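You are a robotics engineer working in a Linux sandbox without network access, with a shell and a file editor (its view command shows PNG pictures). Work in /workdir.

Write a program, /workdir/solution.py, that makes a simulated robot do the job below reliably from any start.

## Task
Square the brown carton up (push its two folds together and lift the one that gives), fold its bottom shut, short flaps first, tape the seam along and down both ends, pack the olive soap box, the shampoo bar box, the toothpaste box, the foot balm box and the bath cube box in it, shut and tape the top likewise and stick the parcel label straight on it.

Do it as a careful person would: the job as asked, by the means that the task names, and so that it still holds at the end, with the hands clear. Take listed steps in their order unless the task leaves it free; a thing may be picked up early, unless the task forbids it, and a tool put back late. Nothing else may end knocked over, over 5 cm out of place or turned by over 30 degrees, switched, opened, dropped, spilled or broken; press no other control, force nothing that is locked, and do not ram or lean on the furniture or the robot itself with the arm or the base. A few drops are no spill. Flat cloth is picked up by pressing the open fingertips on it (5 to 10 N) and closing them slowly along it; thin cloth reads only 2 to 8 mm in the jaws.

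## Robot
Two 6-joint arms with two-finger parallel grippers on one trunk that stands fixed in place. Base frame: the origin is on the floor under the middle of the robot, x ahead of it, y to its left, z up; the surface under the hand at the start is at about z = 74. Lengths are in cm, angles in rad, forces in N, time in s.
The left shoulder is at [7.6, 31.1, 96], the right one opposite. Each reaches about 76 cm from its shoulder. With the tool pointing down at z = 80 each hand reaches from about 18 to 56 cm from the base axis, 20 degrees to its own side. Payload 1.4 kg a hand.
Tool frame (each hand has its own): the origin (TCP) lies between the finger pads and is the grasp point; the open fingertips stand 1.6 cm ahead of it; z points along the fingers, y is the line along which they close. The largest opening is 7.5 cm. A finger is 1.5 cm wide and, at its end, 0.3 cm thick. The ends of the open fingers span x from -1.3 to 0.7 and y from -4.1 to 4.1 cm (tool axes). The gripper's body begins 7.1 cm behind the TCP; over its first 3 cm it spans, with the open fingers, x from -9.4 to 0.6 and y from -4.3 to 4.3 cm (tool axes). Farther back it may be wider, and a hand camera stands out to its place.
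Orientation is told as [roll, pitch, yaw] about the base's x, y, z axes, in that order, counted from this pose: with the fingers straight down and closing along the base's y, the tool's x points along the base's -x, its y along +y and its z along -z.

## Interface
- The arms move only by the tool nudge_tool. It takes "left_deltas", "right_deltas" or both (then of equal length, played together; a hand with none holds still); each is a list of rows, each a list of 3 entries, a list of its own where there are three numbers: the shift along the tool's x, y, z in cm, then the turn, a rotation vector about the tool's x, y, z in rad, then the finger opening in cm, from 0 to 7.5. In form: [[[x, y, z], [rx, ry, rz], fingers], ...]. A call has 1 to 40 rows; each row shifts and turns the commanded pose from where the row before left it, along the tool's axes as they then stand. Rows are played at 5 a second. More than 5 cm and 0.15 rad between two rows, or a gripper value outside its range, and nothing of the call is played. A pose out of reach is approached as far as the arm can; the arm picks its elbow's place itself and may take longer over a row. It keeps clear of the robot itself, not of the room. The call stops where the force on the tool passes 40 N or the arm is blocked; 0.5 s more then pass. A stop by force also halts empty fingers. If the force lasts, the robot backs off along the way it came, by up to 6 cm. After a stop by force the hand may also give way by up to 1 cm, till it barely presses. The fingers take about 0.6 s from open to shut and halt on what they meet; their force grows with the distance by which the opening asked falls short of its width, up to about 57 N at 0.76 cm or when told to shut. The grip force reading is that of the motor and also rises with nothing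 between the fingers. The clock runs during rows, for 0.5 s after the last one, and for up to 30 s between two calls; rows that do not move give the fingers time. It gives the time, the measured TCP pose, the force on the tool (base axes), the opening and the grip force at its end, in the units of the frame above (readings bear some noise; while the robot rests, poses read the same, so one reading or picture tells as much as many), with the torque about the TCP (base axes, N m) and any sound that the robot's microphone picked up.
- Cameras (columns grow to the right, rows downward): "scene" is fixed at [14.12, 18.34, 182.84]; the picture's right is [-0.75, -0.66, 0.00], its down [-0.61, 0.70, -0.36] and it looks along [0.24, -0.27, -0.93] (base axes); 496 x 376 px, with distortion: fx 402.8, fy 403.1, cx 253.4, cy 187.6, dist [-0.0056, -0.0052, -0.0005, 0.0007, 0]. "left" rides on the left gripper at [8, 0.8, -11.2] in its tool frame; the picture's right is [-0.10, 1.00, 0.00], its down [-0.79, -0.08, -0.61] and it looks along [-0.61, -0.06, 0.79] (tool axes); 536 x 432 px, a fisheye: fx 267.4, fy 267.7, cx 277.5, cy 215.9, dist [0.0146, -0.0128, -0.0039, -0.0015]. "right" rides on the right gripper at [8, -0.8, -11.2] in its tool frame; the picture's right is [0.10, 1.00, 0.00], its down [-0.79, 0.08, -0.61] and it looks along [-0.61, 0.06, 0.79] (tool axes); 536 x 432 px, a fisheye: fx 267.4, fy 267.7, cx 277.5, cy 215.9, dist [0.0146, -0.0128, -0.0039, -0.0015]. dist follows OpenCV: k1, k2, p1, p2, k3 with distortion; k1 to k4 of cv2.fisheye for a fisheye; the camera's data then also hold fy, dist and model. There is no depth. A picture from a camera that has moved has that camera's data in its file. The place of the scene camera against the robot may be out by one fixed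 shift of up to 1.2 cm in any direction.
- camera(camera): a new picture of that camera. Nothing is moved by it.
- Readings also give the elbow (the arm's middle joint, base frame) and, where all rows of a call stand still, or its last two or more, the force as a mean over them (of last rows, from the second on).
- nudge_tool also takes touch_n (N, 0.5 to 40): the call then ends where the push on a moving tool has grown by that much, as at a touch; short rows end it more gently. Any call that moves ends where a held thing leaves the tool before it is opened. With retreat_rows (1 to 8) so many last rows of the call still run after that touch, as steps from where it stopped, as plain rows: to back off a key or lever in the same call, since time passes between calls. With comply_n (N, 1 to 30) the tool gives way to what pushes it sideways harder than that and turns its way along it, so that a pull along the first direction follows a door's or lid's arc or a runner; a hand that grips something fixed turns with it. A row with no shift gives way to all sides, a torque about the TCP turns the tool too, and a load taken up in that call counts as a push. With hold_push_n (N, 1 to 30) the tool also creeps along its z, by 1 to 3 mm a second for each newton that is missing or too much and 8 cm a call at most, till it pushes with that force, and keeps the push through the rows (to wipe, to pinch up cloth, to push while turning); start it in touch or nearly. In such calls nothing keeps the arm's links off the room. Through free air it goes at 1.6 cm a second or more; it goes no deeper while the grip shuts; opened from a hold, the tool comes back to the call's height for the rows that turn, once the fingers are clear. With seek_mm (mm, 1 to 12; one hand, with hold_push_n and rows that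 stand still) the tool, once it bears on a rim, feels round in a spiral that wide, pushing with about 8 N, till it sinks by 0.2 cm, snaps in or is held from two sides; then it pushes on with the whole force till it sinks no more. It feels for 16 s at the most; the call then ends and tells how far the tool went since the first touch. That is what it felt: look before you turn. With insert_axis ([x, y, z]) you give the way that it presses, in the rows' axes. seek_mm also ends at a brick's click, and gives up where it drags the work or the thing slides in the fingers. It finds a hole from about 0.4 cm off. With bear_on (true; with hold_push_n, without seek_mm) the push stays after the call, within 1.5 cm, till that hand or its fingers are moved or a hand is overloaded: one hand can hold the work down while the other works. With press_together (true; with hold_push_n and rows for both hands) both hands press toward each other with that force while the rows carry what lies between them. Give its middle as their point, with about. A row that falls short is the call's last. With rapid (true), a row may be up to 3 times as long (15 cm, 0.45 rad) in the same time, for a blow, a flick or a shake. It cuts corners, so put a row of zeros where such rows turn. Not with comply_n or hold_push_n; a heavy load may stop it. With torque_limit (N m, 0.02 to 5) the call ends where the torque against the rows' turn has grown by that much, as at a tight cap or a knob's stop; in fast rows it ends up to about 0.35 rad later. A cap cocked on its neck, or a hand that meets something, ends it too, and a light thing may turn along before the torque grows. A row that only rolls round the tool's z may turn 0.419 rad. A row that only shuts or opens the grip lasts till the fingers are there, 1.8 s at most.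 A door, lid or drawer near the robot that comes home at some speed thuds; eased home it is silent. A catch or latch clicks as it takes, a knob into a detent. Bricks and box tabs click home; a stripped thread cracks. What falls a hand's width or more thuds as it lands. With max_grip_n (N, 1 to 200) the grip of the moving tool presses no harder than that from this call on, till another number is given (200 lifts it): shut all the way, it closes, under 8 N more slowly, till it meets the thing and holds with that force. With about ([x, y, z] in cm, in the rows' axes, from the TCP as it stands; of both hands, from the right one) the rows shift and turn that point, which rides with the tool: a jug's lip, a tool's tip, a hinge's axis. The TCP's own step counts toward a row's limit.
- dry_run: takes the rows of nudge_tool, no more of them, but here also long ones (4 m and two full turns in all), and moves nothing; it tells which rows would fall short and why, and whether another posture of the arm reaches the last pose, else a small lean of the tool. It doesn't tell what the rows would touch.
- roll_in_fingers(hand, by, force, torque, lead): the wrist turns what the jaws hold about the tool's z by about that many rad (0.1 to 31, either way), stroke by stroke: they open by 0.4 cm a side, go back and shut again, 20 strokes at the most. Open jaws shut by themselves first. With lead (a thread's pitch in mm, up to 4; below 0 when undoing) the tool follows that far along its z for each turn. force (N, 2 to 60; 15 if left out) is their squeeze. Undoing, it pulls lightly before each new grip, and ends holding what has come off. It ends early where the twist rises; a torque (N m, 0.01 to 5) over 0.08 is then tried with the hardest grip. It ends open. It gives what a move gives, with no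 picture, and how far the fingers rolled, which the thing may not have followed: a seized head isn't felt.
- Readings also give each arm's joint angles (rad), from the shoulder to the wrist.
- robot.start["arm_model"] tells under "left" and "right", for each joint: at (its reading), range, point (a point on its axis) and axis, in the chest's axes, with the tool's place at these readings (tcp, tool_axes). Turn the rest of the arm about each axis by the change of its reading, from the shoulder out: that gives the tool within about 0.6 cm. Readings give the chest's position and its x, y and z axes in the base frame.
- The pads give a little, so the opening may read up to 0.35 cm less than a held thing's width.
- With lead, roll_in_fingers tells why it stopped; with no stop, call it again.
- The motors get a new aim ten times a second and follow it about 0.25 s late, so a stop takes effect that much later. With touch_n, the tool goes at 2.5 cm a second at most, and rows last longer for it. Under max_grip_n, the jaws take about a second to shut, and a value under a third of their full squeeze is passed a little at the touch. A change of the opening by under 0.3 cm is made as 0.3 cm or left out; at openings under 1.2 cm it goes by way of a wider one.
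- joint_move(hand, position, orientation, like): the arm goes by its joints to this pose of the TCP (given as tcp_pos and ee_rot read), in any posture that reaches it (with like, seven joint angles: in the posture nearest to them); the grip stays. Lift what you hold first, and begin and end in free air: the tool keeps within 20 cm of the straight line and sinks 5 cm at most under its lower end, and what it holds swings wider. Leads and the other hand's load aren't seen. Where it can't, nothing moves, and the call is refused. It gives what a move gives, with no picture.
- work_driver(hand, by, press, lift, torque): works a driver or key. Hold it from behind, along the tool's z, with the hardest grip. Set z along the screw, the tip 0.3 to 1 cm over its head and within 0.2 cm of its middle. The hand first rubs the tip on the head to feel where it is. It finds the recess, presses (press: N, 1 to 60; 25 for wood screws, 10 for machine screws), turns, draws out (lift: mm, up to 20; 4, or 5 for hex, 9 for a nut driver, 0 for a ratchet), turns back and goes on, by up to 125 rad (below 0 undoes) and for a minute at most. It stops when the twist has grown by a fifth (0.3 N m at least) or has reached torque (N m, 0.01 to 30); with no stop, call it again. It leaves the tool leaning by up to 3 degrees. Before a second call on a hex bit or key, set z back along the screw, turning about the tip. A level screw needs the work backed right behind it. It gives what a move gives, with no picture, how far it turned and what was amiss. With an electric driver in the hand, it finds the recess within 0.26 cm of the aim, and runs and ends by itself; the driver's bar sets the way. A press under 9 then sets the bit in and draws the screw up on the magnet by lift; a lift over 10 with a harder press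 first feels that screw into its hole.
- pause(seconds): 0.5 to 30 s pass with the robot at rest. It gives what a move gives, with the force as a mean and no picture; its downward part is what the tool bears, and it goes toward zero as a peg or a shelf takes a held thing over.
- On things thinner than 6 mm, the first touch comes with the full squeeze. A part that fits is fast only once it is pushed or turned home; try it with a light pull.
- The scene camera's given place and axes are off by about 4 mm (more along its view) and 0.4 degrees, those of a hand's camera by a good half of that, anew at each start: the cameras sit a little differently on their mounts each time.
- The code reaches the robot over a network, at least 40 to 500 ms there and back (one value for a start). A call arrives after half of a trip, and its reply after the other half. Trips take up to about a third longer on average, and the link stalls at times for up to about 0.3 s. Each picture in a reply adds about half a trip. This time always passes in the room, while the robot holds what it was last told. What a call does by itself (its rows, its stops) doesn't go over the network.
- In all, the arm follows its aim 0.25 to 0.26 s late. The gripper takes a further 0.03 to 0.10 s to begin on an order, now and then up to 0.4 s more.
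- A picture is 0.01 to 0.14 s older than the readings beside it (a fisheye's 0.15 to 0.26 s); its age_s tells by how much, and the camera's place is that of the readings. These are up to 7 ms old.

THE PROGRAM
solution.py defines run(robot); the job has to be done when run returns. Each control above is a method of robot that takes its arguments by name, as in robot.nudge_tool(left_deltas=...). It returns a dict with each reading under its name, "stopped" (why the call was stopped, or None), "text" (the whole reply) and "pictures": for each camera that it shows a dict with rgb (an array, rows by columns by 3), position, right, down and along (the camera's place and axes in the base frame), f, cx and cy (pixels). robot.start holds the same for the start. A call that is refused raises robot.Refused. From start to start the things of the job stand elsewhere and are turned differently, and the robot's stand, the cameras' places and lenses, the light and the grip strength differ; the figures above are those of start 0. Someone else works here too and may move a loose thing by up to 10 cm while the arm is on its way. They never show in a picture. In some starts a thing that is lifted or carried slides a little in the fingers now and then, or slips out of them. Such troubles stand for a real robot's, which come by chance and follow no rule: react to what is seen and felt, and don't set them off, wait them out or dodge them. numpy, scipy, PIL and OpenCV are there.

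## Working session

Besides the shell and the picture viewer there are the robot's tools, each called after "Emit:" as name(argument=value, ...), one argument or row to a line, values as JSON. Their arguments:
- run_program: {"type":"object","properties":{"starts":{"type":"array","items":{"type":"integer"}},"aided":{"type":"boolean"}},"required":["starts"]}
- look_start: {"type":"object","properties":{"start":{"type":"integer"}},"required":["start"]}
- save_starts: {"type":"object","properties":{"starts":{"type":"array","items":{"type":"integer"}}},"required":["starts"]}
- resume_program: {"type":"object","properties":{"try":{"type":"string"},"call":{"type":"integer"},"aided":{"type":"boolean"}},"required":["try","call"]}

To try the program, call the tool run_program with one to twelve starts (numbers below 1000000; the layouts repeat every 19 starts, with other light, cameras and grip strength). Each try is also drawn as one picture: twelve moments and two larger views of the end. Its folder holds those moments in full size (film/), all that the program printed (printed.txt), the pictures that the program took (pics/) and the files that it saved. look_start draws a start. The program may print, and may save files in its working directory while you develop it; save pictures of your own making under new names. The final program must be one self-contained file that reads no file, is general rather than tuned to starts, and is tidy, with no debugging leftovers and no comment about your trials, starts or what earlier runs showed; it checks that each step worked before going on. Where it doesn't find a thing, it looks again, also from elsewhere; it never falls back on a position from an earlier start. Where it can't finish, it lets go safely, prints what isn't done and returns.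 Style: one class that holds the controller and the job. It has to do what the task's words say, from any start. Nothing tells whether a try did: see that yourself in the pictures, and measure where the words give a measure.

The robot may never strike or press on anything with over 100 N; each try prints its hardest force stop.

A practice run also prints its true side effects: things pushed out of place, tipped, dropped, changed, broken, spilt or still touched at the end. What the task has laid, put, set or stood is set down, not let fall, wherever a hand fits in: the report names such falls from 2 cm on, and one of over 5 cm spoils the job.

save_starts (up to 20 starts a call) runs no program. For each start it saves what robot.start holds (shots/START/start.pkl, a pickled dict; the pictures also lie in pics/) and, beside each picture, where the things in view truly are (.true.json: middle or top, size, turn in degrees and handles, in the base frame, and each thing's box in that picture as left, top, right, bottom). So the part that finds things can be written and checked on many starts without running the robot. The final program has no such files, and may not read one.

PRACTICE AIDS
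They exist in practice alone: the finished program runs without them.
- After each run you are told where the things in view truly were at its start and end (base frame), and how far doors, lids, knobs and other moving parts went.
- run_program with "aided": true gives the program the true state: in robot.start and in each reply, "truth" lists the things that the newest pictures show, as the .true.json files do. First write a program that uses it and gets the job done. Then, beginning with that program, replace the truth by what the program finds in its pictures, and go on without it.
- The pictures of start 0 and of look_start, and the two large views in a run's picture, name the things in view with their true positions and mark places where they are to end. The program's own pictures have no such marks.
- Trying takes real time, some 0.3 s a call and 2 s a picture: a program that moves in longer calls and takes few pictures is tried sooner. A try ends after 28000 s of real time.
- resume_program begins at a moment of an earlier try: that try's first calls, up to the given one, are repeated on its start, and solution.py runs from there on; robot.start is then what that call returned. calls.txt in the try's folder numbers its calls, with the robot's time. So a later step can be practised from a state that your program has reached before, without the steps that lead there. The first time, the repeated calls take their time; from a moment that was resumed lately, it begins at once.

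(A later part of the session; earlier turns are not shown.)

```bash
cd /workdir && cat src/b_sight.py
```

```text
# ---- pictures ----
# A picture: its tint (log of red and of blue over green) and its light (log), both against the table's grey;
# the camera's place, axes (columns: right, down, along) and lens; the balls that cover the robot's arms.
View = namedtuple("View", "tint light position R lens balls")
TINTS = {"card": (0.21, -0.32), "tape": (0.42, -0.60), "handle": (-0.30, 0.32), "olive soap box": (-0.38, -0.41),
         "shampoo bar box": (-0.44, -0.04), "foot balm box": (0.52, -0.70), "bath cube box": (0.26, 0.47)}
SHEET = Block(np.array([8.6, 0.0, 86.1]), turned([0, 1, 0], 35.6), np.array([0.1, 21.0, 14.85]))  # the leaflet


def developed(picture, balls):
    logs = np.log(cv2.GaussianBlur(np.asarray(picture["rgb"], np.float32), (0, 0), 0.6) + 6)
    tint, light = logs[..., [0, 2]] - logs[..., [1]], logs.mean(-1)
    u, _, v = np.linalg.svd(np.column_stack([picture[axis] for axis in ("right", "down", "along")]))
    lens = (np.array([picture["f"], picture.get("fy", picture["f"])]), np.array([picture["cx"], picture["cy"]]),
            np.array(picture.get("dist", np.zeros(5)), float), picture.get("model") == "fisheye")
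    view = View(tint, light, np.array(picture["position"], float), u @ v, lens, balls)
    pale = (light > 3.9) & (np.abs(tint - [0.05, -0.07]).max(-1) < 0.16)
    if not lens[3]:
        pale &= shadow_of(view, [level_block(48, -12, TABLE, (56, 120, 0))]) > 0
    counts, reds, blues = np.histogram2d(*tint[pale].T, bins=60, range=[[-0.3, 0.3]] * 2)
    red, blue = np.unravel_index(ndimage.gaussian_filter(counts, 1.5).argmax(), counts.shape)
    tint -= np.array([reds[red], blues[blue]], np.float32) + 0.005
    grey = pale & (np.abs(tint).max(-1) < 0.04)
    return view._replace(tint=tint, light=light - (np.median(light[grey]) if grey.any() else 4.8))


def through_lens(lens, local):
    """The pixels of points that are given in the camera's axes."""
    focal, centre, k, fisheye = lens
    if fisheye:
        r = np.hypot(local[..., 0], local[..., 1]) + 1e-9
        angle = np.minimum(np.arctan2(r, local[..., 2]), 1.35)
        return local[..., :2] * (angle * np.polyval([*k[3::-1], 1], angle ** 2) / r)[..., None] * focal + centre
    x, y = (np.clip(local[..., axis] / np.maximum(local[..., 2], 1e-3), -1.5, 1.5) for axis in (0, 1))
    rr = x * x + y * y
    stretch = 1 + rr * (k[0] + rr * (k[1] + rr * k[4])) + 2 * k[2] * y + 2 * k[3] * x
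    return np.stack([x * stretch + k[3] * rr, y * stretch + k[2] * rr], -1) * focal + centre


def project(view, points):
    return through_lens(view.lens, (points - view.position) @ view.R)


def sight_lines(view, pixels):
    focal, centre, _, fisheye = view.lens
    flat = (pixels - centre) / focal
    for _ in range(4):
        r = np.linalg.norm(flat, axis=-1, keepdims=True) + 1e-9
        local = np.concatenate([flat * np.sin(r) / r, np.cos(r)] if fisheye else [flat, 1 + 0 * r], -1)
        flat = flat + (pixels - through_lens(view.lens, local)) / focal
    return unit(local) @ view.R.T


def at_height(view, pixels, z):
    lines = sight_lines(view, np.asarray(pixels, float))
    return view.position + lines * (z - view.position[2]) / np.minimum(lines[..., 2:], -0.05)


def sampled(image, pixels, outside=0.0):
    return ndimage.map_coordinates(image, np.moveaxis(pixels[..., ::-1], -1, 0), order=1, cval=outside)


def likeness(view, colour):
    """How much each pixel has of a colour, from 0 to 1."""
    if colour == "white":
        return np.clip((view.light - 0.05) / 0.3, 0, 1) * (np.abs(view.tint).max(-1) < 0.22)
    if colour == "pale":
        steps, size = np.uint8(np.clip(60 * view.light + 180, 0, 255)), 161 if view.lens[3] else 45
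        around = np.maximum(cv2.medianBlur(steps, size), cv2.morphologyEx(steps, cv2.MORPH_OPEN, np.ones((size // 2,) * 2)))
        shade = np.clip(((np.float32(steps) - around) / 60 - 0.05) / 0.25, 0, 1) * (np.abs(view.tint).max(-1) < 0.16)
        return cv2.morphologyEx(shade, cv2.MORPH_CLOSE, np.ones((size // 30 * 2 + 1,) * 2))
    if colour == "print":
        paper = np.float32(likeness(view, "white"))
        sheet = cv2.morphologyEx(paper, cv2.MORPH_CLOSE, cv2.getStructuringElement(cv2.MORPH_ELLIPSE, (21, 21)))
        return sheet * np.clip(cv2.GaussianBlur(sheet - paper, (0, 0), 12) / 0.08 - 0.6, 0, 1)
    if colour == "dark":
        return np.clip((-0.3 - view.light) / 0.5, 0, 1)
    tint = np.array(TINTS[colour], np.float32)
    share = view.tint @ tint / (tint @ tint)
    astray = np.abs(view.tint @ [-tint[1], tint[0]]) / (tint @ tint) / np.maximum(share, 0.5)
    return np.clip(1.25 * share - 0.15, 0, 1) * np.clip(2.2 - 4 * astray, 0, 1)


def first_hits(blocks, eye, lines):
    """For each sight line: how far it goes, the block that it meets (-1: none), and the normal of that face."""
    centres, axes, halves = (np.array(part) for part in zip(*blocks))
    origins = np.einsum("mi,mij->mj", eye - centres, axes)
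    ways = np.einsum("ni,mij->nmj", lines, axes) + 1e-12
    spans = np.abs(halves / ways)
    entries = -origins / ways - spans
    far = entries.max(-1)
    far[(far > (entries + 2 * spans).min(-1)) | (far < 0)] = 1e4
    rows, met = np.arange(len(lines)), far.argmin(1)
    return far[rows, met], np.where(far[rows, met] < 1e4, met, -1), axes[met, :, entries[rows, met].argmax(-1)]


def in_sight(view, points, screens=()):
    """Which points lie in the picture and are hidden neither by the arms nor by these blocks."""
    pixels, off = project(view, points), points - view.position
    far, size = np.linalg.norm(off, axis=1), np.array(view.light.shape[::-1])
    seen = (pixels > 3).all(1) & (pixels < size - 4).all(1) & (off @ view.R[:, 2] > 0.45 * far)
    centres, radii = view.balls[:, :3] - view.position, view.balls[:, 3]
    ahead = unit(off) @ centres.T
    seen &= ~((ahead > 0) & (ahead < far[:, None]) & (dot(centres, centres) - ahead ** 2 < radii ** 2)).any(1)
    return seen & (first_hits(screens, view.position, unit(off))[0] > far - 0.3) if len(screens) else seen


def visible_edges(view, blocks, colours, screens):
    """Points on the edges that show: their blocks, their places in them, the way across each edge in the picture,
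    and whether that way leads out of the block's colour."""
    owners, places, ways = [], [], []
    for owner, block in enumerate(blocks):
        step = 5 * np.linalg.norm(block.centre - view.position) / view.lens[0][0]
        for axis in np.flatnonzero(block.half > 0.3 * step):
            count = int(min(2 * block.half[axis] / step + 2, 24))
            grid = np.meshgrid(*(np.linspace(-1, 1, 2 * count + 1)[1::2] if k == axis else (-1, 1) for k in range(3)))
            places.append(np.stack(grid, -1).reshape(-1, 3))
            owners += [owner] * 4 * count
            ways += [block.R[:, axis]] * 4 * count
    owners, places = np.array(owners), np.vstack(places)
    points = placed(blocks, owners, places)
    pixels, far = project(view, points), np.linalg.norm(points - view.position, axis=1)
    along = project(view, points + 0.1 * np.array(ways)) - pixels
    across = unit(along[:, ::-1] * [1, -1] + 1e-9)
    (far_a, a, face_a), (far_b, b, face_b) = (
        first_hits(blocks, view.position, sight_lines(view, pixels + side * 0.3 * across)) for side in (1, -1))
    kinds = np.array([*colours, ""])
    rim = (kinds[a] == kinds[owners]) != (kinds[b] == kinds[owners])
    fold = (a >= 0) & (b >= 0) & ((np.abs(dot(face_a, face_b)) < 0.9) | (np.abs(far_a - far_b) > 1.5))
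    keep = (rim | fold) & (np.minimum(far_a, far_b) > far - 0.6) & in_sight(view, points, screens)
    return owners[keep], places[keep], (across * np.where(kinds[a] == kinds[owners], -1, 1)[:, None])[keep], rim[keep]


def placed(blocks, owners, places):
    centres, axes, halves = (np.array(part)[owners] for part in zip(*blocks))
    return centres + np.einsum("nij,nj->ni", axes, places * halves)


Fit = namedtuple("Fit", "values covariance support count")


def fit_edges(model, colours, mean, spread, screens=(), folds=0.5, rounds=5):
    """The values at which a model's edges lie on those of a picture. `model` gives the view and blocks of these
    colours for any values, which are known beforehand by their mean and spread."""
    values = mean = np.asarray(mean, float)
    prior, shades = np.diag(np.square(spread)), {colour: likeness(model(mean)[0], colour) for colour in set(colours)}
    steps, known = 0.02 * np.sqrt(np.diag(prior)), np.linalg.inv(prior)
    for level in np.geomspace(1.0, 0.06, rounds):
        view, blocks = model(values)
        owners, places, across, rim = visible_edges(view, blocks, colours, screens)
        if len(owners) < 8:
            return Fit(mean, prior, 0.0, 0)
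        points = placed(blocks, owners, places)
        pixels, far = project(view, points), np.median(np.linalg.norm(points - view.position, axis=1))
        shifts = [model(values + step) for step in np.diag(steps)]
        levers = np.column_stack([dot(project(v, placed(b, owners, places)) - pixels, across) for v, b in shifts]) / steps
        widths = np.clip(level * np.sqrt(dot(levers @ prior, levers)), 1.0, 25.0)
        offsets = np.arange(-int(2.5 * widths.max()) - 3, int(2.5 * widths.max()) + 3.1, 0.5)
        line = pixels[:, None] + offsets[:, None] * across[:, None]
        strength = np.abs(ndimage.gaussian_filter1d(sampled(view.light, line), 1.5, order=1))
        strength = folds * strength / (strength + 0.04) * (strength / ndimage.maximum_filter1d(strength + 1e-6, 7)) ** 2
        for colour, shade in shades.items():
            mine = rim & (np.array(colours)[owners] == colour)
            fall = np.maximum(-ndimage.gaussian_filter1d(sampled(shade, line[mine]), 2.0, order=1), 0)
            strength[mine] = np.minimum(fall / 0.11, 1.3) ** 2 + 0.4 * strength[mine]
        change = np.zeros(len(mean))
        for narrowing in np.geomspace(1.0, 0.4, 8):
            width = np.maximum(widths * narrowing, 0.9)[:, None]
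            mass = strength ** 2 * np.exp(-0.5 * ((offsets - (levers @ change)[:, None]) / width) ** 2)
            total = mass.sum(1) + 1e-9
            weights = total / (total + 0.8) / (1.5 * (width[:, 0] ** 2 + 0.2))
            covariance = np.linalg.inv(levers.T * weights @ levers + known)
            change = covariance @ (levers.T @ (weights * (mass @ offsets) / total) + known @ (mean - values))
        values = values + change
        near = np.abs(offsets - (levers @ change)[:, None]) < max(1.1, 0.17 * view.lens[0][0] / far)
        support, count = np.minimum((strength * near).max(1), 0.7)[rim].sum() / 0.7 / max(rim.sum(), 1), int(rim.sum())
    return Fit(values, covariance, support, count)


def level_block(x, y, z, size, yaw=0.0):
    return Block(np.array([x, y, z], float), turned(UP, yaw), np.array(size, float) / 2)


def moved(blocks, x, y, yaw, z=0.0):
    R = turned(UP, yaw)
    return [Block(R @ block.centre + [x, y, z], R @ block.R, block.half) for block in blocks]


def stances(name):
    """The length, width and height of a box for each face that it may have come to rest on."""
    if name not in BOXES or name == "toothpaste box":
        return [BOXES.get(name)]
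    long, wide, thick = BOXES[name]
    return [(long, wide, thick), (long, thick, wide), (wide, thick, long)][:2 + (long > 6)]


def looks_of(name, size=None):
    """A thing's parts by colour, from the lowest up, as it lies at the origin."""
    if name == "toothpaste box":
        return [("pale", [level_block(0, 0, TABLE + BOXES[name][2], (*BOXES[name][:2], 0.02))])]
    if name in BOXES:
        return [(name, bulk_of(name, size))]
    if name == "gun":
        roll, hub = ([level_block(3.7, 1.05, z, (wide, 0.27 * wide, high), yaw) for yaw in range(0, 180, 30)]
                     for wide, z, high in ((10.4, 76.9, 4.9), (6.9, 79.4, 0.1)))
        handle = [level_block(-8.9, -1.66, 76.9, size) for size in ((12.8, 2.2, 2.5), (12.8, 1.4, 3.3))]
        return [("handle", handle), ("tape", roll), ("handle", hub)]
    if name == "feeder":
        return [("dark", [level_block(2.6, 0, 77.7, (11.8, 12, 7.4))]), ("white", [level_block(0, 0, 81.5, LABEL)])]
    if name == "label":
        return [("white", [level_block(0, 0, TABLE + 2 * HINGE[1] + CARD, LABEL)])]
    if name == "leaflet":
        return [("print", [SHEET])]
    return [("card", [level_block(0, 0, 74.5, (39, 26, 1.0))])]


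def bulk_of(name, size=None):
    """The room that a thing takes up, as it lies at the origin."""
    if name in BOXES:
        size = size or BOXES[name]
        return [level_block(0, 0, TABLE + size[2] / 2, size)]
    if name == "leaflet":
        return [Block(np.array([8.6, 0.0, 86.1]), turned([0, 1, 0], 35.6), np.array([1.8, 22.5, 17.0]))]
    nose = [level_block(11.5, -3.6, 76.9, (7.6, 4.0, 5.8), -20)] if name == "gun" else []
    return [block for _, blocks in looks_of(name) for block in blocks][:8] + nose


def onto(view, points, z):
    """Where the sight lines to these points meet a level plane."""
    return view.position + (points - view.position) * (z - view.position[2]) / (points[..., 2:] - view.position[2])


def from_above(view, image, z, middle, reach, screens):
    """A picture laid onto a level plane, three pixels a centimetre, and where the table is in sight through it."""
    across = np.arange(-reach, reach, 1 / 3)
    points = np.stack(np.broadcast_arrays(middle[0] + across, middle[1] + across[:, None], z), -1)
    seen = in_sight(view, onto(view, points[1::3, 1::3].reshape(-1, 3), TABLE), screens).reshape(len(points[1::3]), -1)
    seen = cv2.resize(seen.astype(np.float32), points.shape[:2], interpolation=cv2.INTER_NEAREST)
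    return cv2.remap(image.astype(np.float32), project(view, points).astype(np.float32), None, cv2.INTER_LINEAR), seen


def search(view, parts, middle, reach, yaws, screens, askew=180):
    """Where within reach of a place a thing's parts best match a picture: how well, and the thing's x, y and yaw.
    It faces the robot to within `askew` degrees."""
    z = parts[-1][1][0].centre[2]

    def shadows(blocks, yaw):
        return [onto(view, corners([block]), z)[:, :2] - middle for block in moved(blocks, *middle, yaw)]

    radius = int(max(np.abs(shadows(blocks, yaw)).max() for _, blocks in parts for yaw in yaws)) + 3
    across = np.arange(-reach - radius, reach + radius, 1 / 3)
    bearings = np.degrees(np.arctan2(middle[1] + across[:, None], middle[0] + across))
    nearness = np.hypot(across[:, None], across) / reach
    layers = [from_above(view, likeness(view, colour), z, middle, reach + radius, screens) for colour, _ in parts]
    found = []
    for yaw in yaws:
        score, masks = 0, np.zeros((len(parts), 6 * radius + 1, 6 * radius + 1), np.uint8)
        for mask, (_, blocks) in zip(masks, parts):
            for shadow in shadows(blocks, yaw):
                cv2.fillConvexPoly(mask, cv2.convexHull(np.int32(24 * (shadow + radius))), 1, shift=3)
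        for k, (shade, seen) in enumerate(layers):
            ring = cv2.dilate(masks[k], cv2.getStructuringElement(cv2.MORPH_ELLIPSE, (11, 11)))
            alike = masks[[j > k or colour == parts[k][0] for j, (colour, _) in enumerate(parts)]]
            for sign, kernel in ((1, masks[k] & ~masks[k + 1:].any(0)), (-1, ring & ~alike.any(0))):
                total, weight = (cv2.filter2D(layer, -1, np.float32(kernel / max(kernel.sum(), 1)), borderType=cv2.BORDER_CONSTANT)
                                 for layer in (shade * seen, seen))
                score = score + sign * (total + 0.02 * (1 - sign)) / (weight + 0.04) * np.clip(2.5 * weight, 0, 1)
        score *= (np.abs(wrapped(bearings - yaw)) <= askew) * (nearness <= 1) * (1 - 0.1 * nearness ** 2)
        row, column = np.unravel_index(score.argmax(), score.shape)
        found.append((float(score.max()) / len(parts), middle[0] + across[column], middle[1] + across[row], yaw))
    return max(found)


def table_outline(view, known, yaw):
    """The corners of what shows of the table, or is known to lie on it; of a rectangle round that, if its yaw is known."""
    grey = (np.abs(cv2.GaussianBlur(view.tint, (0, 0), 1.5)).max(-1) < 0.035) & (np.abs(view.light + 0.13) < 0.35)
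    shade, seen = from_above(view, grey, TABLE, (45, -10), 70, ())
    regions = ndimage.label(ndimage.binary_opening(shade * seen > 0.5, iterations=5))[0]
    largest = regions == 1 + np.bincount(regions.ravel())[1:].argmax()
    points = np.array([*np.argwhere(largest)[:, ::-1] / 3 + [45 - 70, -10 - 70], *known])
    if yaw is not None:
        axes = turned(UP, yaw)[:2, :2]
        points = np.array(list(itertools.product(*zip((points @ axes).min(0), (points @ axes).max(0))))) @ axes.T
    return cv2.convexHull(np.float32(points))


def shadow_of(view, blocks):
    """The pixels of the scene camera that these blocks cover."""
    mask = np.zeros(view.light.shape, np.uint8)
    for outline_ in project(view, corners(blocks)).reshape(-1, 8, 2):
        cv2.fillConvexPoly(mask, cv2.convexHull(np.int32(8 * outline_)), 1, shift=3)
    return mask


def card_evidence(view, others):
    """For each pixel of the scene camera: 1 where it shows the carton, -1 where it does not, 0 where there is no telling."""
    hidden = cv2.dilate(shadow_of(view, others), np.ones((5, 5), np.uint8))
    for pixel, ball in zip(project(view, view.balls[:, :3]), view.balls):
        size = view.lens[0][0] * ball[3] / max((ball[:3] - view.position) @ view.R[:, 2], 10)
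        cv2.circle(hidden, tuple(np.int32(pixel).tolist()), int(size), 1, -1)
    coloured = np.clip(np.linalg.norm(view.tint, axis=-1) / 0.1 - 2.2, 0, 1)
    return np.float32(2 * np.maximum(likeness(view, "card"), 0.75 * coloured) - 1) * (1 - hidden)


def match_carton(view, evidence, tube, reach):
    """Shifts a carton by up to `reach` to where it covers most of the evidence. Gives that sum, and the carton."""
    mask = shadow_of(view, panels(tube))
    x, y, wide, high = cv2.boundingRect(mask)
    if not wide:
        return -np.inf, tube
    slack = int(reach * view.lens[0][0] / np.linalg.norm(tube.centre - view.position))
    window = np.pad(evidence, slack)[y:y + high + 2 * slack, x:x + wide + 2 * slack]
    _, best, _, shift = cv2.minMaxLoc(cv2.matchTemplate(window, np.float32(mask[y:y + high, x:x + wide]), cv2.TM_CCORR))
    return best, tube._replace(centre=at_height(view, project(view, tube.centre) + shift - slack, tube.centre[2]))
```

```bash
cd /workdir && cat src/c_motion.py
```

```text
class CartonPacker:
    """The controller of the two arms, and the job."""

    def __init__(self, robot):
        self.robot = robot
        self.last = robot.start
        self.random = np.random.default_rng(1)
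        self.held, self.carrying = dict.fromkeys(SIDE), dict.fromkeys(SIDE)
        self.arms = dict(AS_READ)
        self.aim, self.sent = {hand: Aim(gap=self.opening(hand)) for hand in SIDE}, {}
        for hand in SIDE:
            self.take_up(hand)
        self.blocks = {"robot": [Block(np.array([0.0, 0.0, 80.0]), np.eye(3), np.array([16.0, 40.0, 10.0])),
                                 Block(np.array([-7.0, 0.0, 140.0]), np.eye(3), np.array([5.0, 5.0, 50.0]))]}
        self.carton = self.table = self.spots = self.gun_home = None
        self.poses, self.sizes, self.parked, self.packed = {}, dict(BOXES), dict.fromkeys(SIDE, PARKED), []
        self.tries, self.creased, self.roller_offset = 0, False, 0.0

    # ---------------------------------------------------------------- moving the arms

    def read_joints(self, hand):
        R = Rotation.from_euler("xyz", self.last[hand + "_ee_rot"]).as_matrix() @ TOOL_DOWN
        return inverse_kinematics(AS_READ[hand], np.array(self.last[hand + "_tcp_pos"], float), R)[0]

    def pose(self, hand):
        """The tool's pose, as far as it is known."""
        return chain(self.arms[hand], self.read_joints(hand))[2:]

    def point(self, hand, at=TIP):
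        p, R = self.pose(hand)
        return p + R @ at

    def opening(self, hand):
        return float(self.last[hand + "_finger_gap"])

    def take_up(self, hand, reset=True):
        """Goes on from where the hand stands; `reset`: as the robot's own commanded pose does."""
        self.aim[hand] = Aim(*self.pose(hand), self.aim[hand].gap, np.zeros(3), TIP)
        if reset:
            self.sent[hand] = self.command(hand, self.aim[hand])

    def command(self, hand, aim):
        """The pose to ask for, so that the soft joints give the aim under its push and the held weight."""
        arm, load, torque = self.arms[hand], self.held[hand], np.zeros(6)
        q = inverse_kinematics(arm, aim.p, aim.R)[0]
        if aim.push is not None and np.any(aim.push):
            torque += joint_torques(arm, q, aim.p + aim.R @ (TIP if aim.at is None else aim.at), aim.push)
        if load:
            torque += joint_torques(arm, q, aim.p + aim.R @ load.centre, load.weight * UP)
        if torque.any():
            torque *= min(1.0, MOST_LEAD / max(np.linalg.norm(chain(arm, q + torque / STIFFNESS)[2] - aim.p), 1.0))
        return chain(AS_READ[hand], q + torque / STIFFNESS)[2:]

    def felt(self, hand, at=TIP):
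        """The force that the tool puts on things at its point `at`, from how far the joints have given."""
        arm, load, q, (p, R) = self.arms[hand], self.held[hand], self.read_joints(hand), self.pose(hand)
        torque = (inverse_kinematics(AS_READ[hand], *self.sent[hand])[0] - q) * STIFFNESS
        if load:
            torque -= joint_torques(arm, q, p + R @ load.centre, load.weight * UP)
        trust = 1 / np.array([50.0, 50.0, 50.0, 8.0, 8.0, 8.0])
        levers = joint_torques(arm, q, p + R @ at, np.eye(3))
        return np.linalg.lstsq(levers * trust[:, None], torque * trust, rcond=None)[0]

    def completed(self, hand, path):
        """The path from the present aim on, with what each aim leaves open filled in."""
        full = [self.aim[hand]]
        for aim in [path] if isinstance(path, Aim) else path:
            before = full[-1]
            full.append(Aim(before.p if aim.p is None else np.asarray(aim.p, float),
                            before.R if aim.R is None else aim.R,
                            before.gap if aim.gap is None else aim.gap,
                            np.zeros(3) if aim.push is None else np.asarray(aim.push, float),
                            before.at if aim.at is None else aim.at))
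        return full

    @staticmethod
    def between(a, b, t):
        R = blended(a.R, b.R, t)
        point = (1 - t) * (a.p + a.R @ b.at) + t * (b.p + b.R @ b.at)
        return Aim(point - R @ b.at, R, b.gap, (1 - t) * a.push + t * b.push, b.at)

    def move(self, left=None, right=None, step=3.0, turn=0.11, rest=0, **options):
        """Takes one hand or both through their aims, leg by leg together."""
        paths = {hand: self.completed(hand, path) for hand, path in (("left", left), ("right", right))
                 if path is not None}
        legs = max(len(path) for path in paths.values()) - 1
        counts = np.ones(legs, int)
        for hand, path in paths.items():
            path += [path[-1]] * (legs + 1 - len(path))
            poses = [self.sent[hand]] + [self.command(hand, aim) for aim in path[1:]]
            for k, (a, b) in enumerate(zip(poses, poses[1:])):
                size = max(np.linalg.norm(b[0] - a[0]) / step, np.linalg.norm(rotvec(a[1].T @ b[1])) / turn)
                counts[k] = max(counts[k], int(np.ceil(size - 1e-6)))
        rows = {}
        for hand, path in paths.items():
            aims = [self.between(a, b, (k + 1) / n) for a, b, n in zip(path, path[1:], counts) for k in range(n)]
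            rows[hand] = [(aim, self.command(hand, aim)) for aim in aims + [aims[-1]] * rest]
            if min(self.reach(hand, *zip(*(pose for _, pose in rows[hand]))), self.solved(hand, aims)[1].min()) < -0.005:
                raise Trouble(f"the {hand} arm does not reach far enough")
        for first in range(0, int(counts.sum()) + rest, 40):
            if self.play({hand: r[first:first + 40] for hand, r in rows.items()}, options):
                return False
        return True

    def play(self, rows, options):
        """One call of the robot. Tells whether it ended early."""
        deltas = {}
        for hand, steps in rows.items():
            p, R = self.sent[hand]
            deltas[hand + "_deltas"] = []
            for aim, (next_p, next_R) in steps:
                shift, twist = R.T @ (next_p - p), rotvec(R.T @ next_R)
                shift *= min(1.0, 4.95 / max(np.linalg.norm(shift), 1e-9))
                twist *= min(1.0, 0.149 / max(np.linalg.norm(twist), 1e-9))
                deltas[hand + "_deltas"].append([shift.tolist(), twist.tolist(), min(float(aim.gap), 7.5)])
                p, R = p + R @ shift, R @ Rotation.from_rotvec(twist).as_matrix()
            self.aim[hand], self.sent[hand] = steps[-1][0], (p, R)
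        self.last = self.robot.nudge_tool(**deltas, **options)
        short, stop = re.search(r".*out of reach.*", self.last["text"]), self.last["stopped"] or ""
        lost = [(hand, self.carrying[hand][0]) for hand in SIDE if self.carrying[hand] and f"({hand} hand): the held" in stop]
        for hand, _ in lost:
            self.held[hand] = self.carrying[hand] = None
        for hand in SIDE if stop else rows if short else ():
            self.take_up(hand)
        if lost or short:
            raise Trouble(f"the {lost[0][1]} has slipped out of the fingers" if lost else "a move fell short: " + short.group())
        return bool(stop)

    def wait(self, seconds):
        self.last = self.robot.pause(seconds=seconds)

    def fingers(self, hand, gap, rest=3, **options):
        self.move(**{hand: self.aim[hand]._replace(gap=gap)}, rest=rest, **options)

    def come_down(self, hand):
        """Makes up for the height that the joints' friction has left a hand short of its aim."""
        high = self.pose(hand)[0][2] - self.aim[hand].p[2]
        if high > 0.6:
            with contextlib.suppress(Trouble):
                self.move(**{hand: self.shifted(hand, -min(high, 1.5) * UP)})
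            print("      came down", F([high, self.pose(hand)[0][2] - self.aim[hand].p[2] - min(high, 1.5)], 2))  #dbg

    def shifted(self, hand, by, gap=None):
        """The present aim, shifted and without its push."""
        return Aim(self.aim[hand].p + by, self.aim[hand].R, gap)

    # ---------------------------------------------------------------- keeping clear of things

    def tool_balls(self, hand, gap=None):
        load = self.held[hand]
        if load:
            return np.vstack([hand_balls(self.opening(hand)), load.balls])
        return hand_balls(self.aim[hand].gap if gap is None else gap)

    @contextlib.contextmanager
    def unloaded(self, hand):
        """For planning how to set down what a hand holds."""
        load, self.held[hand] = self.held[hand], None
        try:
            yield
        finally:
            self.held[hand] = load

    def solved(self, hand, aims):
        """The joint angles for these aims, and how far they are from any limit."""
        return inverse_kinematics(self.arms[hand], np.array([aim.p for aim in aims]), np.array([aim.R for aim in aims]))

    @staticmethod
    def reach(hand, places, axes):
        """How far from any limit these commands keep."""
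        return inverse_kinematics(AS_READ[hand], np.array(places), np.array(axes))[1].min()

    def joints(self, hand):
        return self.solved(hand, [self.aim[hand]])[0][0]

    def arms_apart(self, hand, q, other_q, gap=None, other_gap=None):
        mine, my_radii = arm_balls(self.arms[hand], q, self.tool_balls(hand, gap))
        its, its_radii = arm_balls(self.arms[OTHER[hand]], other_q, self.tool_balls(OTHER[hand], other_gap))
        squares = (dot(mine, mine)[..., :, None] + dot(its, its)[..., None, :]
                   - 2 * mine @ np.swapaxes(its, -1, -2))
        return (np.sqrt(np.maximum(squares, 0)) - my_radii[:, None] - its_radii).min((-1, -2)) - 1.5

    def clearance(self, hand, q, gap=None, ignore=()):
        """The least distance of the arm at these joint angles from the table, the things and the robot."""
        centres, radii = arm_balls(self.arms[hand], q, self.tool_balls(hand, gap))
        distance = np.full(centres.shape[:-1], 99.0) if "table" in ignore else centres[..., 2] - TABLE
        for name, blocks in self.blocks.items():
            if name not in ignore:
                for block in blocks:
                    distance = np.minimum(distance, block_distance(block, centres))
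        least = (distance - radii).min(-1)
        own = np.linalg.norm(centres[..., 13:, None, :] - centres[..., None, :8, :], axis=-1)
        least = np.minimum(least, (own - radii[13:, None] - radii[:8]).min((-1, -2)) + 1.0)
        if "arm" not in ignore:
            least = np.minimum(least, self.arms_apart(hand, q, self.joints(OTHER[hand]), gap))
        return least

    def rate(self, hand, aims, ignore=(), gap=None):
        """How well the arm reaches all these aims (rad), and how clear it keeps there (cm)."""
        q, margins = self.solved(hand, aims)
        reach = margins.min()
        if len(q) > 1 and np.abs(np.diff(q[:, 3:], axis=0)).max() > 2.0:
            reach = -1.0
        if reach < 0.02:
            return reach, -99.0
        if any(aim.push is not None for aim in aims):
            reach = min(reach, self.reach(hand, *zip(*(self.command(hand, aim) for aim in aims))))
        return reach, self.clearance(hand, q, aims[0].gap if gap is None else gap, ignore).min()

    def ranked(self, hand, plan, options, ignore=(), need=0.3, enough=2.5, count=1):
        """The options whose aims, as `plan` gives them, cost least, are well reached and keep clear."""
        found = []
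        for cost, option in options:
            if len(found) == count and -cost <= found[-1][0]:
                break
            aims = plan(hand, *option)
            reach, clear = self.rate(hand, aims, ignore)
            if reach > 0.03 and clear >= need:
                found.append((-cost - 4 * max(0.25 - reach, 0) - 0.5 * max(enough - clear, 0), option, aims))
                found = sorted(found, key=lambda f: -f[0])[:count]
        return found

    def choose(self, hands, plan, options, what, **rules):
        """The best hand and option."""
        found = [(score, hand, option) for hand in hands
                 for score, option, _ in self.ranked(hand, plan, options, **rules)]
        if not found:
            raise NoWay(f"there is no way to {what}")
        print("   choose", what, re.sub(r"np.float64.([-0-9]+(.[0-9]{1,2})?)[0-9]*.", r"\1", str(found)))  #dbg
        return max(found, key=lambda f: f[0])[1:]

    def choose_pair(self, plan, options, what, ignore=(), count=12, **rules):
        """An option for each hand, such that the arms keep apart while they go through them together."""
        options = options if isinstance(options, dict) else dict.fromkeys(SIDE, options)
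        found = {hand: [(score, option, self.solved(hand, aims)[0], aims[0].gap) for score, option, aims in
                        self.ranked(hand, plan, options[hand], (*ignore, "arm"), count=count, **rules)] for hand in SIDE}
        best, best_score = None, -np.inf
        for left, right in itertools.product(found["left"], found["right"]):
            if left[0] + right[0] > best_score:
                apart = self.arms_apart("left", left[2], right[2], left[3], right[3]).min()
                score = left[0] + right[0] - 0.5 * max(2.0 - apart, 0)
                if apart > 0 and score > best_score:
                    best, best_score = {"left": left[1], "right": right[1]}, score
        if not best:
            raise NoWay(f"there is no way to {what}")
        print("   pair", what, round(best_score, 2), best, [F(self.rate(h, plan(h, *best[h]), (*ignore, "arm")), 2) for h in SIDE])  #dbg
        return best

    def route(self, hand, goal, gap, ignore):
        """Joint angles of a free way from where the arm is to the goal."""
        start = self.joints(hand)
        at_ends = self.clearance(hand, np.array([start, goal]), gap, ignore)

        def line(a, b):
            return np.linspace(a, b, int(np.abs(b - a).max() / 0.04) + 2)

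        def spare(q):
            off = np.abs(q[:, None] - np.array([start, goal])).max(-1)
            return self.clearance(hand, q, gap, ignore) - np.minimum(3.0, (at_ends - 0.3 + 4 * off).min(-1))

        def free(a, b):
            return spare(line(a, b)).min() >= 0

        straight = line(start, goal)
        arch = np.abs(np.sin(np.linspace(0, np.pi, len(straight))))[:, None] ** 0.6 * [0, -1, 0, 0, 0, 0]
        ways = [way for way in (straight + rise * min(len(straight) / 15, 1) * arch for rise in (0, 0.14, 0.3))
                if spare(way).min() >= 0 and way[:, 1].min() > LIMITS[1, 0]]
        if ways:
            return max(ways, key=lambda way: np.minimum(spare(way), 4.0).mean())
        usual = np.array([[-1.6, -0.9, 0.3, -9, 0.3, -9], [1.3, 1.2, 2.4, 9, 2.8, 9], start, goal])
        low = np.maximum(LIMITS[:, 0] + 0.05, usual.min(0))
        high = np.minimum(LIMITS[:, 1] - 0.05, usual.max(0) + 0.15)
        trees = [[(start, None)], [(goal, None)]]
        for k in range(1500):
            tree, facing = trees[k % 2], trees[1 - k % 2]
            target = self.random.uniform(low, high)
            if k % 4 < 2:
                near = tree[self.random.integers(len(tree))][0]
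                target = np.clip(near + self.random.normal([0, -0.25, -0.1, 0.1, 0, 0], 0.25), low, high)
            parent = min(tree, key=lambda node: np.linalg.norm(node[0] - target))
            q = parent[0] + (target - parent[0]) * min(1.0, 0.7 / np.linalg.norm(target - parent[0]))
            if not free(parent[0], q):
                continue
            tree.append((q, parent))
            across = min(facing, key=lambda node: np.linalg.norm(node[0] - q))
            if free(q, across[0]):
                halves = []
                for node in (tree[-1], across)[::1 if k % 2 == 0 else -1]:
                    halves.append([])
                    while node:
                        halves[-1].append(node[0])
                        node = node[1]
                way = np.vstack([line(a, b)[:-1] for a, b in itertools.pairwise(halves[0][::-1] + halves[1])] + [goal])
                for _ in range(30):
                    a, b = sorted(self.random.integers(len(way), size=2))
                    if b > a + 2 and free(way[a], way[b]):
                        way = np.vstack([way[:a], line(way[a], way[b]), way[b + 1:]])
                return way
        raise Trouble(f"the {hand} arm finds no free way")

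    def paced(self, hand, way, count=None):
        """So many joint angles along a way that the tool goes evenly, a row each."""
        p, R = chain(self.arms[hand], way)[2:]
        turns = np.linalg.norm(rotvec(np.swapaxes(R[:-1], 1, 2) @ R[1:]), axis=1)
        sizes = np.maximum.reduce([np.linalg.norm(np.diff(p, axis=0), axis=1) / 3.8, turns / 0.125,
                                   np.abs(np.diff(way, axis=0)).max(1) / 0.2])
        gone = np.concatenate([[0], np.cumsum(sizes + 1e-6)])
        marks = np.linspace(0, gone[-1], (count or int(gone[-1]) + 1) + 1)[1:]
        return np.column_stack([np.interp(marks, gone, angles) for angles in way.T])

    def travel(self, left=None, right=None, ignore=(), rest=0):
        """Takes one hand or both through free air to their aims."""
        aims = {hand: self.completed(hand, aim)[-1] for hand, aim in (("left", left), ("right", right))
                if aim is not None}
        goals = {}
        for hand, aim in aims.items():
            goals[hand], margin = inverse_kinematics(self.arms[hand], aim.p, aim.R)
            if margin < 0:
                raise Trouble(f"the {hand} arm does not reach far enough")
        gaps = {hand: max(aim.gap, self.aim[hand].gap) for hand, aim in aims.items()}
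        both = len(aims) == 2
        ways = {hand: self.route(hand, goals[hand], gaps[hand], tuple(ignore) + ("arm",) * both) for hand in aims}
        count = max(len(self.paced(hand, way)) for hand, way in ways.items())
        ways = {hand: self.paced(hand, way, count) for hand, way in ways.items()}
        if both:
            apart = self.arms_apart("left", ways["left"], ways["right"])
            if apart.min() < min(3.0, apart[0] - 0.3, apart[-1] - 0.3):
                order = sorted(aims, key=lambda h: -self.arms_apart(h, goals[h], self.joints(OTHER[h])))
                for hand in order:
                    self.travel(**{hand: aims[hand]}, ignore=ignore, rest=rest)
                return
        paths = {hand: [Aim(p, R, aims[hand].gap, None, np.zeros(3)) for p, R in zip(*chain(self.arms[hand], way)[2:])]
                 for hand, way in ways.items()}
        if not self.move(**paths, step=4.9, turn=0.148, rest=rest):
            raise Trouble("an arm met something on its way")

    def is_parked(self, hand):
        return np.abs(self.joints(hand) - self.parked[hand]).max() < 0.1

    def park(self, *hands):
        away = [hand for hand in hands or SIDE if not self.is_parked(hand)]
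        if away:
            self.travel(**{hand: Aim(*chain(self.arms[hand], self.parked[hand])[2:]) for hand in away})
        for hand in away:
            if np.linalg.norm(self.pose(hand)[0] - self.aim[hand].p) > 2.5:
                self.wait(1)
                print("!! RESYNC", hand, F(self.pose(hand)[0] - self.aim[hand].p))  #dbg
                self.take_up(hand)
```

```bash
cd /workdir && cat src/d_see.py
```

```text
    # ---------------------------------------------------------------- seeing

    def look(self, camera):
        """A new picture, with the camera where it is known to be."""
        picture = self.robot.camera(camera=camera)["pictures"][camera]
        balls = []
        for hand in SIDE:
            tool = self.tool_balls(hand, self.opening(hand))
            centres, radii = arm_balls(self.arms[hand], self.read_joints(hand),
                                       tool[tool[:, 0] < 1] if hand == camera else tool)
            balls.append(np.column_stack([centres, radii + (0.25 if hand == camera else 1.5)]))
        view = developed(picture, np.vstack(balls))
        if camera == "scene":
            return view
        (read_p, read_R), (p, R) = chain(AS_READ[camera], self.read_joints(camera))[2:], self.pose(camera)
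        return view._replace(position=p + R @ ((view.position - read_p) @ read_R + self.arms[camera].eye),
                             R=R @ read_R.T @ view.R)

    def screens(self, *but):
        """What may hide a thing or be taken for it."""
        but += CARTON if "flat" in but or "label" in but else ()
        names = ("feeder", "leaflet", "gun", "toothpaste box", "walls", "short flaps", "long flaps")
        return [PLATE] + [block for name in names if name not in but for block in self.blocks.get(name, ())]

    def set_pose(self, name, pose):
        self.poses[name] = np.array(pose, float)
        if name == "flat":
            u = heading(pose[2])
            self.note(on_table(Tube(np.array([*pose[:2], 0.0]), np.column_stack([u, UP, np.cross(u, UP)]), 2.0, False,
                                    (0, 0, 0, 0))))
        else:
            self.blocks[name] = moved(bulk_of(name, self.sizes.get(name)), *pose)

    def refine(self, name, view, pose, wide=1.0, size=None, turn=5.0):
        """Fits a thing's edges to a picture, from this pose on. Tells whether they lie on edges there."""
        size = size or self.sizes.get(name)
        parts = [("white", [SHEET])] if name == "leaflet" else looks_of(name, size)
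        colours, blocks = zip(*((colour, block) for colour, blocks in parts for block in blocks))
        screens = self.screens(name)
        values, rise = [*pose, 0.0], 0.6 if view.lens[3] else 0.01
        for spread in ((0.5 * wide, 0.5 * wide, turn, rise), (0.25 * wide, 0.25 * wide, 0.6 * turn, rise / 2)):
            fit = fit_edges(lambda v: (view, moved(blocks, *v)), colours, values, spread, screens, rounds=3)
            values, pose, support = fit.values, fit.values[:3], fit.support
        self.dbg_found(name, view, F(values[3]), support, pose)  #dbg
        shown = min(in_sight(view, outline(moved(blocks, *pose)), [PLATE]).mean() for _, blocks in parts)
        if support < {"leaflet": 0.4, "feeder": 0.5}.get(name, 0.65) or shown < 0.25:
            return False
        if name in self.poses and name not in ("gun", "feeder"):
            period = 90 if size and size[0] < size[1] + 0.5 else 180
            pose[2] = self.poses[name][2] + wrapped(pose[2] - self.poses[name][2], period)
        self.sizes[name] = size
        self.set_pose(name, pose)
        return True

    def find(self, name, view, near=None, reach=16):
        """Looks for a thing on the table in a picture, all over or near a place. Tells whether it is there."""
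        screens, found = self.screens(name), []
        yaws = {"gun": range(-120, 240 if self.tries else 91, 10), "feeder": range(-90, 91, 10), "leaflet": range(-70, 71, 5),
                "flat": range(-175, 0, 5)}.get(name, range(0, 180, 10))
        askew = {"leaflet": 22, "feeder": 75}.get(name, 180)
        middle, reach = ((45, -10), 64) if near is None else (near, reach)
        for k, size in enumerate(stances(name)[:3 if self.tries else 1]):
            parts = looks_of(name, size)
            score, *pose = search(view, parts, np.array(middle, float), reach, yaws, screens, askew)
            if np.hypot(*np.subtract(pose[:2], middle)) > 2:
                score, *pose = search(view, parts, np.array(pose[:2]), 5, yaws, screens, askew)
            if name in self.poses:
                unturned = search(view, parts, np.array(pose[:2]), 5, [self.poses[name][2]], screens, askew)
                score, *pose = unturned if unturned[0] > score - 0.04 else (score, *pose)
            found.append((score - 0.04 * (k > 0), pose, size))
        self.score = max(found)[0]; self.scores = [f[0] for f in found]  #dbg
        least = {"leaflet": 0.15, "gun": 0.55}.get(name, 0.42 if name in BOXES and not view.lens[3] else 0.28)
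        return any(score > least and self.refine(name, view, pose, 4.0 if name == "leaflet" else 1.0, size)
                   for score, pose, size in sorted(found, reverse=True))

    def confirm(self, name, camera, turn=5.0):
        """Takes a last look at a thing before the hand goes for it."""
        before, view = self.poses[name], self.look(camera)
        doubtful = self.tries and name in BOXES
        if not (doubtful and self.find(name, view, before[:2], 12) or self.refine(name, view, before, 1.6, None, turn)
                or self.find(name, view, before[:2], 12)):
            raise Trouble(f"the {name} is not where it was")
        if np.linalg.norm((self.poses[name] - before) * [1, 1, 0.1]) > 4:
            raise Trouble(f"the {name} has been moved")

    def locate(self, name, view=None):
        """Finds a thing with the scene camera, or else with the hands' cameras."""
        if view is None:
            self.park()
            view = self.look("scene")
        if name in self.poses and self.find(name, view, self.poses[name][:2], 12) or self.find(name, view):
            return
        spots = [(38, -55), (55, -48), (20, -55), (60, -30), (42, -10), (24, 5), (62, 0), (28, 28), (55, 25), (42, 45)]
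        likely = self.poses.get(name, (42, 25) if name in BOXES else (44, -48))[:2]
        for spot in sorted([likely, *spots], key=lambda spot: np.hypot(*np.subtract(spot, likely))):
            hand = "left" if spot[1] > 0 else "right"
            if self.look_at(hand, np.array([*spot, TABLE]), 34) and self.find(name, self.look(hand), spot, 22):
                return
        raise Trouble(f"the {name} is not to be seen")

    def look_at(self, hand, target, far, like=(180, 10, 0), face=UP):
        """Brings a hand's camera to look at a point on a face of something, in a posture like the given one.
        Tells whether there is a way to."""
        sight = heading(25 if face[2] else 39) @ [[0, 0, 1], [-1, 0, 0], [0, 0, 0]]

        def axes(*posture):
            return tilted(*posture, unit((target - SHOULDERS[hand]) * [1, 1, 0]))

        def plan(_, *posture):
            return [fingertip(target - far * axes(*posture) @ sight, axes(*posture), 7.5, None, CAMERA)]

        options = choices(graded(range(0, 360, 30), like[0], 100), graded(range(-30, 61, 15), like[1], 60),
                          graded(range(-50, 51, 25), like[2], 80))
        options = [(cost, posture) for cost, posture in options if -axes(*posture) @ sight @ face > 0.3 + 0.2 * face[2]]
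        found = self.ranked(hand, plan, options, need=2.0, enough=4.0)
        if found:
            self.travel(**{hand: found[0][2][0]}, rest=2)
        return bool(found)

    def choose_parking(self):
        """Chooses for each arm the posture at rest in which it hides least of the table from the scene camera."""
        view = self.look("scene")
        grid = np.array([(x, y, TABLE + 5) for x in range(20, 75, 5) for y in range(-60, 46, 5)])

        def worth(hand, q):
            centres, radii = arm_balls(self.arms[hand], q, hand_balls(7.5))
            return in_sight(view._replace(balls=np.column_stack([centres, radii + 2.5])), grid).sum() + 3 * q[0]

        for hand in SIDE:
            postures = [np.array([swing, *PARKED[1:]]) for swing in (PARKED[0], -1.6, -1.95, -2.3)]
            self.parked[hand] = max(postures, key=functools.partial(worth, hand))

    def survey(self):
        """Finds all things, and how the arms and the scene camera are out."""
        self.choose_parking()
        self.park()
        view = self.look("scene")
        names = ("leaflet", "feeder", "gun", "flat", *BOXES)
        missing = [name for name in names if not self.find(name, view)]
        if "flat" in missing:
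            self.locate("flat", view)
        for hand in SIDE:
            self.calibrate(hand, [name for name in names if name not in missing and name != "leaflet"])
            self.park(hand)
        view = self.look("scene")
        for name in names[1:]:
            self.locate(name, view)
        beyond = self.poses["gun"][:2] + 22 * unit(self.poses["gun"][:2] - self.poses["flat"][:2])
        self.table = table_outline(view, [pose[:2] for pose in (*self.poses.values(), beyond)],
                                   self.poses.get("leaflet", [None])[-1])
        grid = np.array([(x, y, TABLE + 1.5) for x in range(22, 63, 3) for y in range(-5, 56, 3)])
        self.spots = grid[in_sight(view, grid, [PLATE])]

    def calibrate(self, hand, names):
        """Looks at the things in several postures, and works out how the arm differs from its readings."""
        parts = [(colour, block) for name in names if name != "flat" for colour, blocks in looks_of(name)
                 for block in moved(blocks, *self.poses[name])] + [("card", block) for block in panels(self.carton)]
        colours, blocks = zip(*parts)
        side, sightings, errors = SIDE[hand], [], np.zeros(12)

        def arm_with(values):
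            """The arm for errors that are counted in their usual sizes. Its tool is near to where it is read."""
            offsets = np.radians([0, 0.4, 0.6, 0, 0, 0] + values[:6] * [0.8, 0.6, 0.6, 3.5, 1.7, 1.7])
            astray = chain(AS_READ[hand], WORKING + offsets)[2] - chain(AS_READ[hand], WORKING)[2]
            return Arm(side, SHOULDERS[hand] - astray + values[6:9] * [0.9, 1.0, 0.3], offsets, 0.25 * values[9:])

        def misses(values):
            arm, (q, seen_p, seen_R, weights) = arm_with(values), map(np.array, zip(*sightings))
            p, R = chain(arm, q)[2:]
            off = np.hstack([p + R @ arm.eye - seen_p, np.degrees(rotvec(R @ np.swapaxes(seen_R, 1, 2)))])
            off = np.einsum("nij,nj->ni", weights, off)
            return np.append(values, off / (1 + dot(off, off)[:, None] / 16) ** 0.4)

        middle = np.array([*self.carton.centre[:2], TABLE]) + [0, 6 * side, 0]
        for *like, x, y, far in SIGHTINGS:
            if not self.look_at(hand, middle + [x, side * y, 0], far, like):
                continue
            view, (p, R) = self.look(hand), self.pose(hand)
            p = p + R @ self.arms[hand].eye

            def model(values):
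                twist, tcp = cv2.Rodrigues(np.radians(values[3:]))[0], p + values[:3]
                balls = np.column_stack([tcp + (view.balls[:, :3] - p) @ twist.T, view.balls[:, 3]])
                return view._replace(position=tcp + twist @ (view.position - p), R=twist @ view.R, balls=balls), blocks

            fit = fit_edges(model, colours, np.zeros(6), [1.0] * 3 + [3.5] * 3, [PLATE], folds=0.3, rounds=7)
            print("   calibrate", hand, F(fit.values), F(fit.support, 2), fit.count)  #dbg
            if fit.support > 0.6 and fit.count > 80:
                spread = fit.covariance + np.diag([0.12] * 3 + [0.25] * 3) ** 2
                sightings.append((self.read_joints(hand), p + fit.values[:3],
                                  cv2.Rodrigues(np.radians(fit.values[3:]))[0] @ R, np.linalg.inv(np.linalg.cholesky(spread))))
                errors, q = least_squares(misses, errors).x, self.joints(hand)
                self.arms[hand] = arm_with(errors)
                self.aim[hand] = Aim(*chain(self.arms[hand], q)[2:], self.aim[hand].gap, np.zeros(3), TIP)
        if len(sightings) < 4:
            raise Trouble(f"the {hand} hand's camera does not show the things as they are expected")
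        print("   offsets", F(errors), "misses", F(np.linalg.norm(misses(errors)[12:].reshape(-1, 6), axis=1)))  #dbg

    def carton_evidence(self):
        """A new picture of the scene camera, what may hide the carton in it, and where it shows the carton."""
        view, screens = self.look("scene"), self.screens(*CARTON, "toothpaste box")
        boxes = [block for name in BOXES for block in self.blocks.get(name, ())]
        return view, screens, card_evidence(view, screens + boxes)

    def approach(self, **aims):
        """Takes hands to the carton, and makes sure that it is still there."""
        self.travel(**aims)
        view, _, evidence = self.carton_evidence()
        here, (best, tube) = match_carton(view, evidence, self.carton, 1.5)[0], match_carton(view, evidence, self.carton, 12)
        print("      still", F([best / max(here, 1), np.linalg.norm(tube.centre - self.carton.centre)], 2))  #dbg
        if best > 1.15 * here and np.linalg.norm(tube.centre - self.carton.centre) > 3:
            raise Trouble("the carton has been moved")

    def see_carton(self, *others):
        """Finds the carton about where it is taken to be or farther off, as it is taken to be or in another shape.
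        Its flaps show too poorly from above to be judged by the picture. Gives the picture."""
        self.park()
        view, screens, evidence = self.carton_evidence()
        found, expected = [], self.carton
        for turns, reach, doubt in ((range(-12, 13, 4), 6, 0.0), (range(-90, 90, 6), 25, 0.03)):
            for shape in (expected, *others):
                tube, support = self.fit_carton(view, evidence, screens, shape, turns, reach)
                agreement = self.carton_agrees(view, evidence, tube)
                odd = max(shape.flaps) < 30 and not self.top_agrees(view, tube)
                unlikely = 0.02 * (shape is not expected) + 0.12 * (shape.R[:2, 2] @ expected.R[:2, 2] < -0.5)
                found.append((agreement + 0.25 * support - doubt - unlikely - 0.2 * odd, agreement, support, tube))
            score, agreement, support, tube = max(found, key=lambda f: f[0])
            if agreement > 0.88 and support > 0.6 and score > 1.02:
                break
        self.dbg_carton(view, expected, tube, support, agreement, [f[0] for f in found])  #dbg
        if agreement < 0.8:
            raise Trouble("the carton is not in a shape that can be made out")
        self.note(on_table(tube._replace(flaps=expected.flaps)))
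        return view

    @staticmethod
    def carton_agrees(view, evidence, tube):
        """The share of the carton's picture, as seen or as modelled, in which the two agree."""
        mask = shadow_of(view, panels(tube)) > 0
        regions = ndimage.label(ndimage.binary_opening(evidence > 0.1))[0]
        seen = np.isin(regions, regions[mask]) & (regions > 0)
        hull = cv2.fillConvexPoly(np.uint8(mask), cv2.convexHull(np.int32(project(view, corners(panels(tube))))), 1)
        seen &= mask | (hull == 0)
        mask &= evidence != 0
        return (mask & seen).sum() / max((mask | seen).sum(), 1)

    @staticmethod
    def top_agrees(view, tube):
        """Whether the carton's top shows what it should: a plain wall, the taped bottom or the way in."""
        blocks, upright = panels(tube), round(tube.R[2, 2])
        middle = tube.centre if upright else max(blocks[:4], key=lambda wall: wall.centre[2]).centre
        along, aside = np.meshgrid(np.arange(-8, 8.1), np.arange(-4, 4.1))
        pixels = project(view, [*middle[:2], corners(blocks)[:, 2].max()] + along[..., None] * tube.R[:, 0]
                         + aside[..., None] * np.cross(UP, tube.R[:, 0]))
        tan, light = sampled(view.tint @ unit(TINTS["tape"]), pixels), sampled(view.light, pixels)
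        tape, card = (tan > 0.62) & (light > -0.7), (tan > 0.2) & (light > -0.38)
        print('      top', upright, F([np.mean(tape | card), tape.mean()], 2))  #dbg
        shown = 1 if np.mean(tape | card) < 0.7 else -1 if tape.mean() > 0.15 else 0
        return shown == upright

    @staticmethod
    def fit_carton(view, evidence, screens, shape, turns, reach):
        """The best fit of the carton, turned by any of these angles and shifted by up to `reach`, and its support."""
        def changed(tube, x=0.0, y=0.0, turn=0.0, shear=0.0, *bends):
            return on_table(tube._replace(centre=tube.centre + [x, y, 0], R=turned(UP, turn) @ tube.R, shear=tube.shear + shear,
                                          flaps=tuple(np.add(tube.flaps, bends or 0))))

        loose = not shape.shut and max(shape.flaps) < 60
        shears = [s for s in range(-24, 25, 8) if 0 < shape.shear + s < 140] if loose else [0]
        _, tube = max((match_carton(view, evidence, changed(shape, 0, 0, turn, shear), reach)
                       for turn in turns for shear in shears), key=lambda found: found[0])
        for scale in (1.0, 0.5):
            spread = scale * np.array([0.6, 0.6, 3.0, 5.0 if loose else 2.5 - 2.4 * tube.shut, *[12.0] * 4])
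            fit = fit_edges(lambda v: (view, panels(changed(tube, *v))), ["card"] * 12, np.zeros(8), spread, screens, rounds=3)
            tube = changed(tube, *fit.values)
        return tube, fit.support
```

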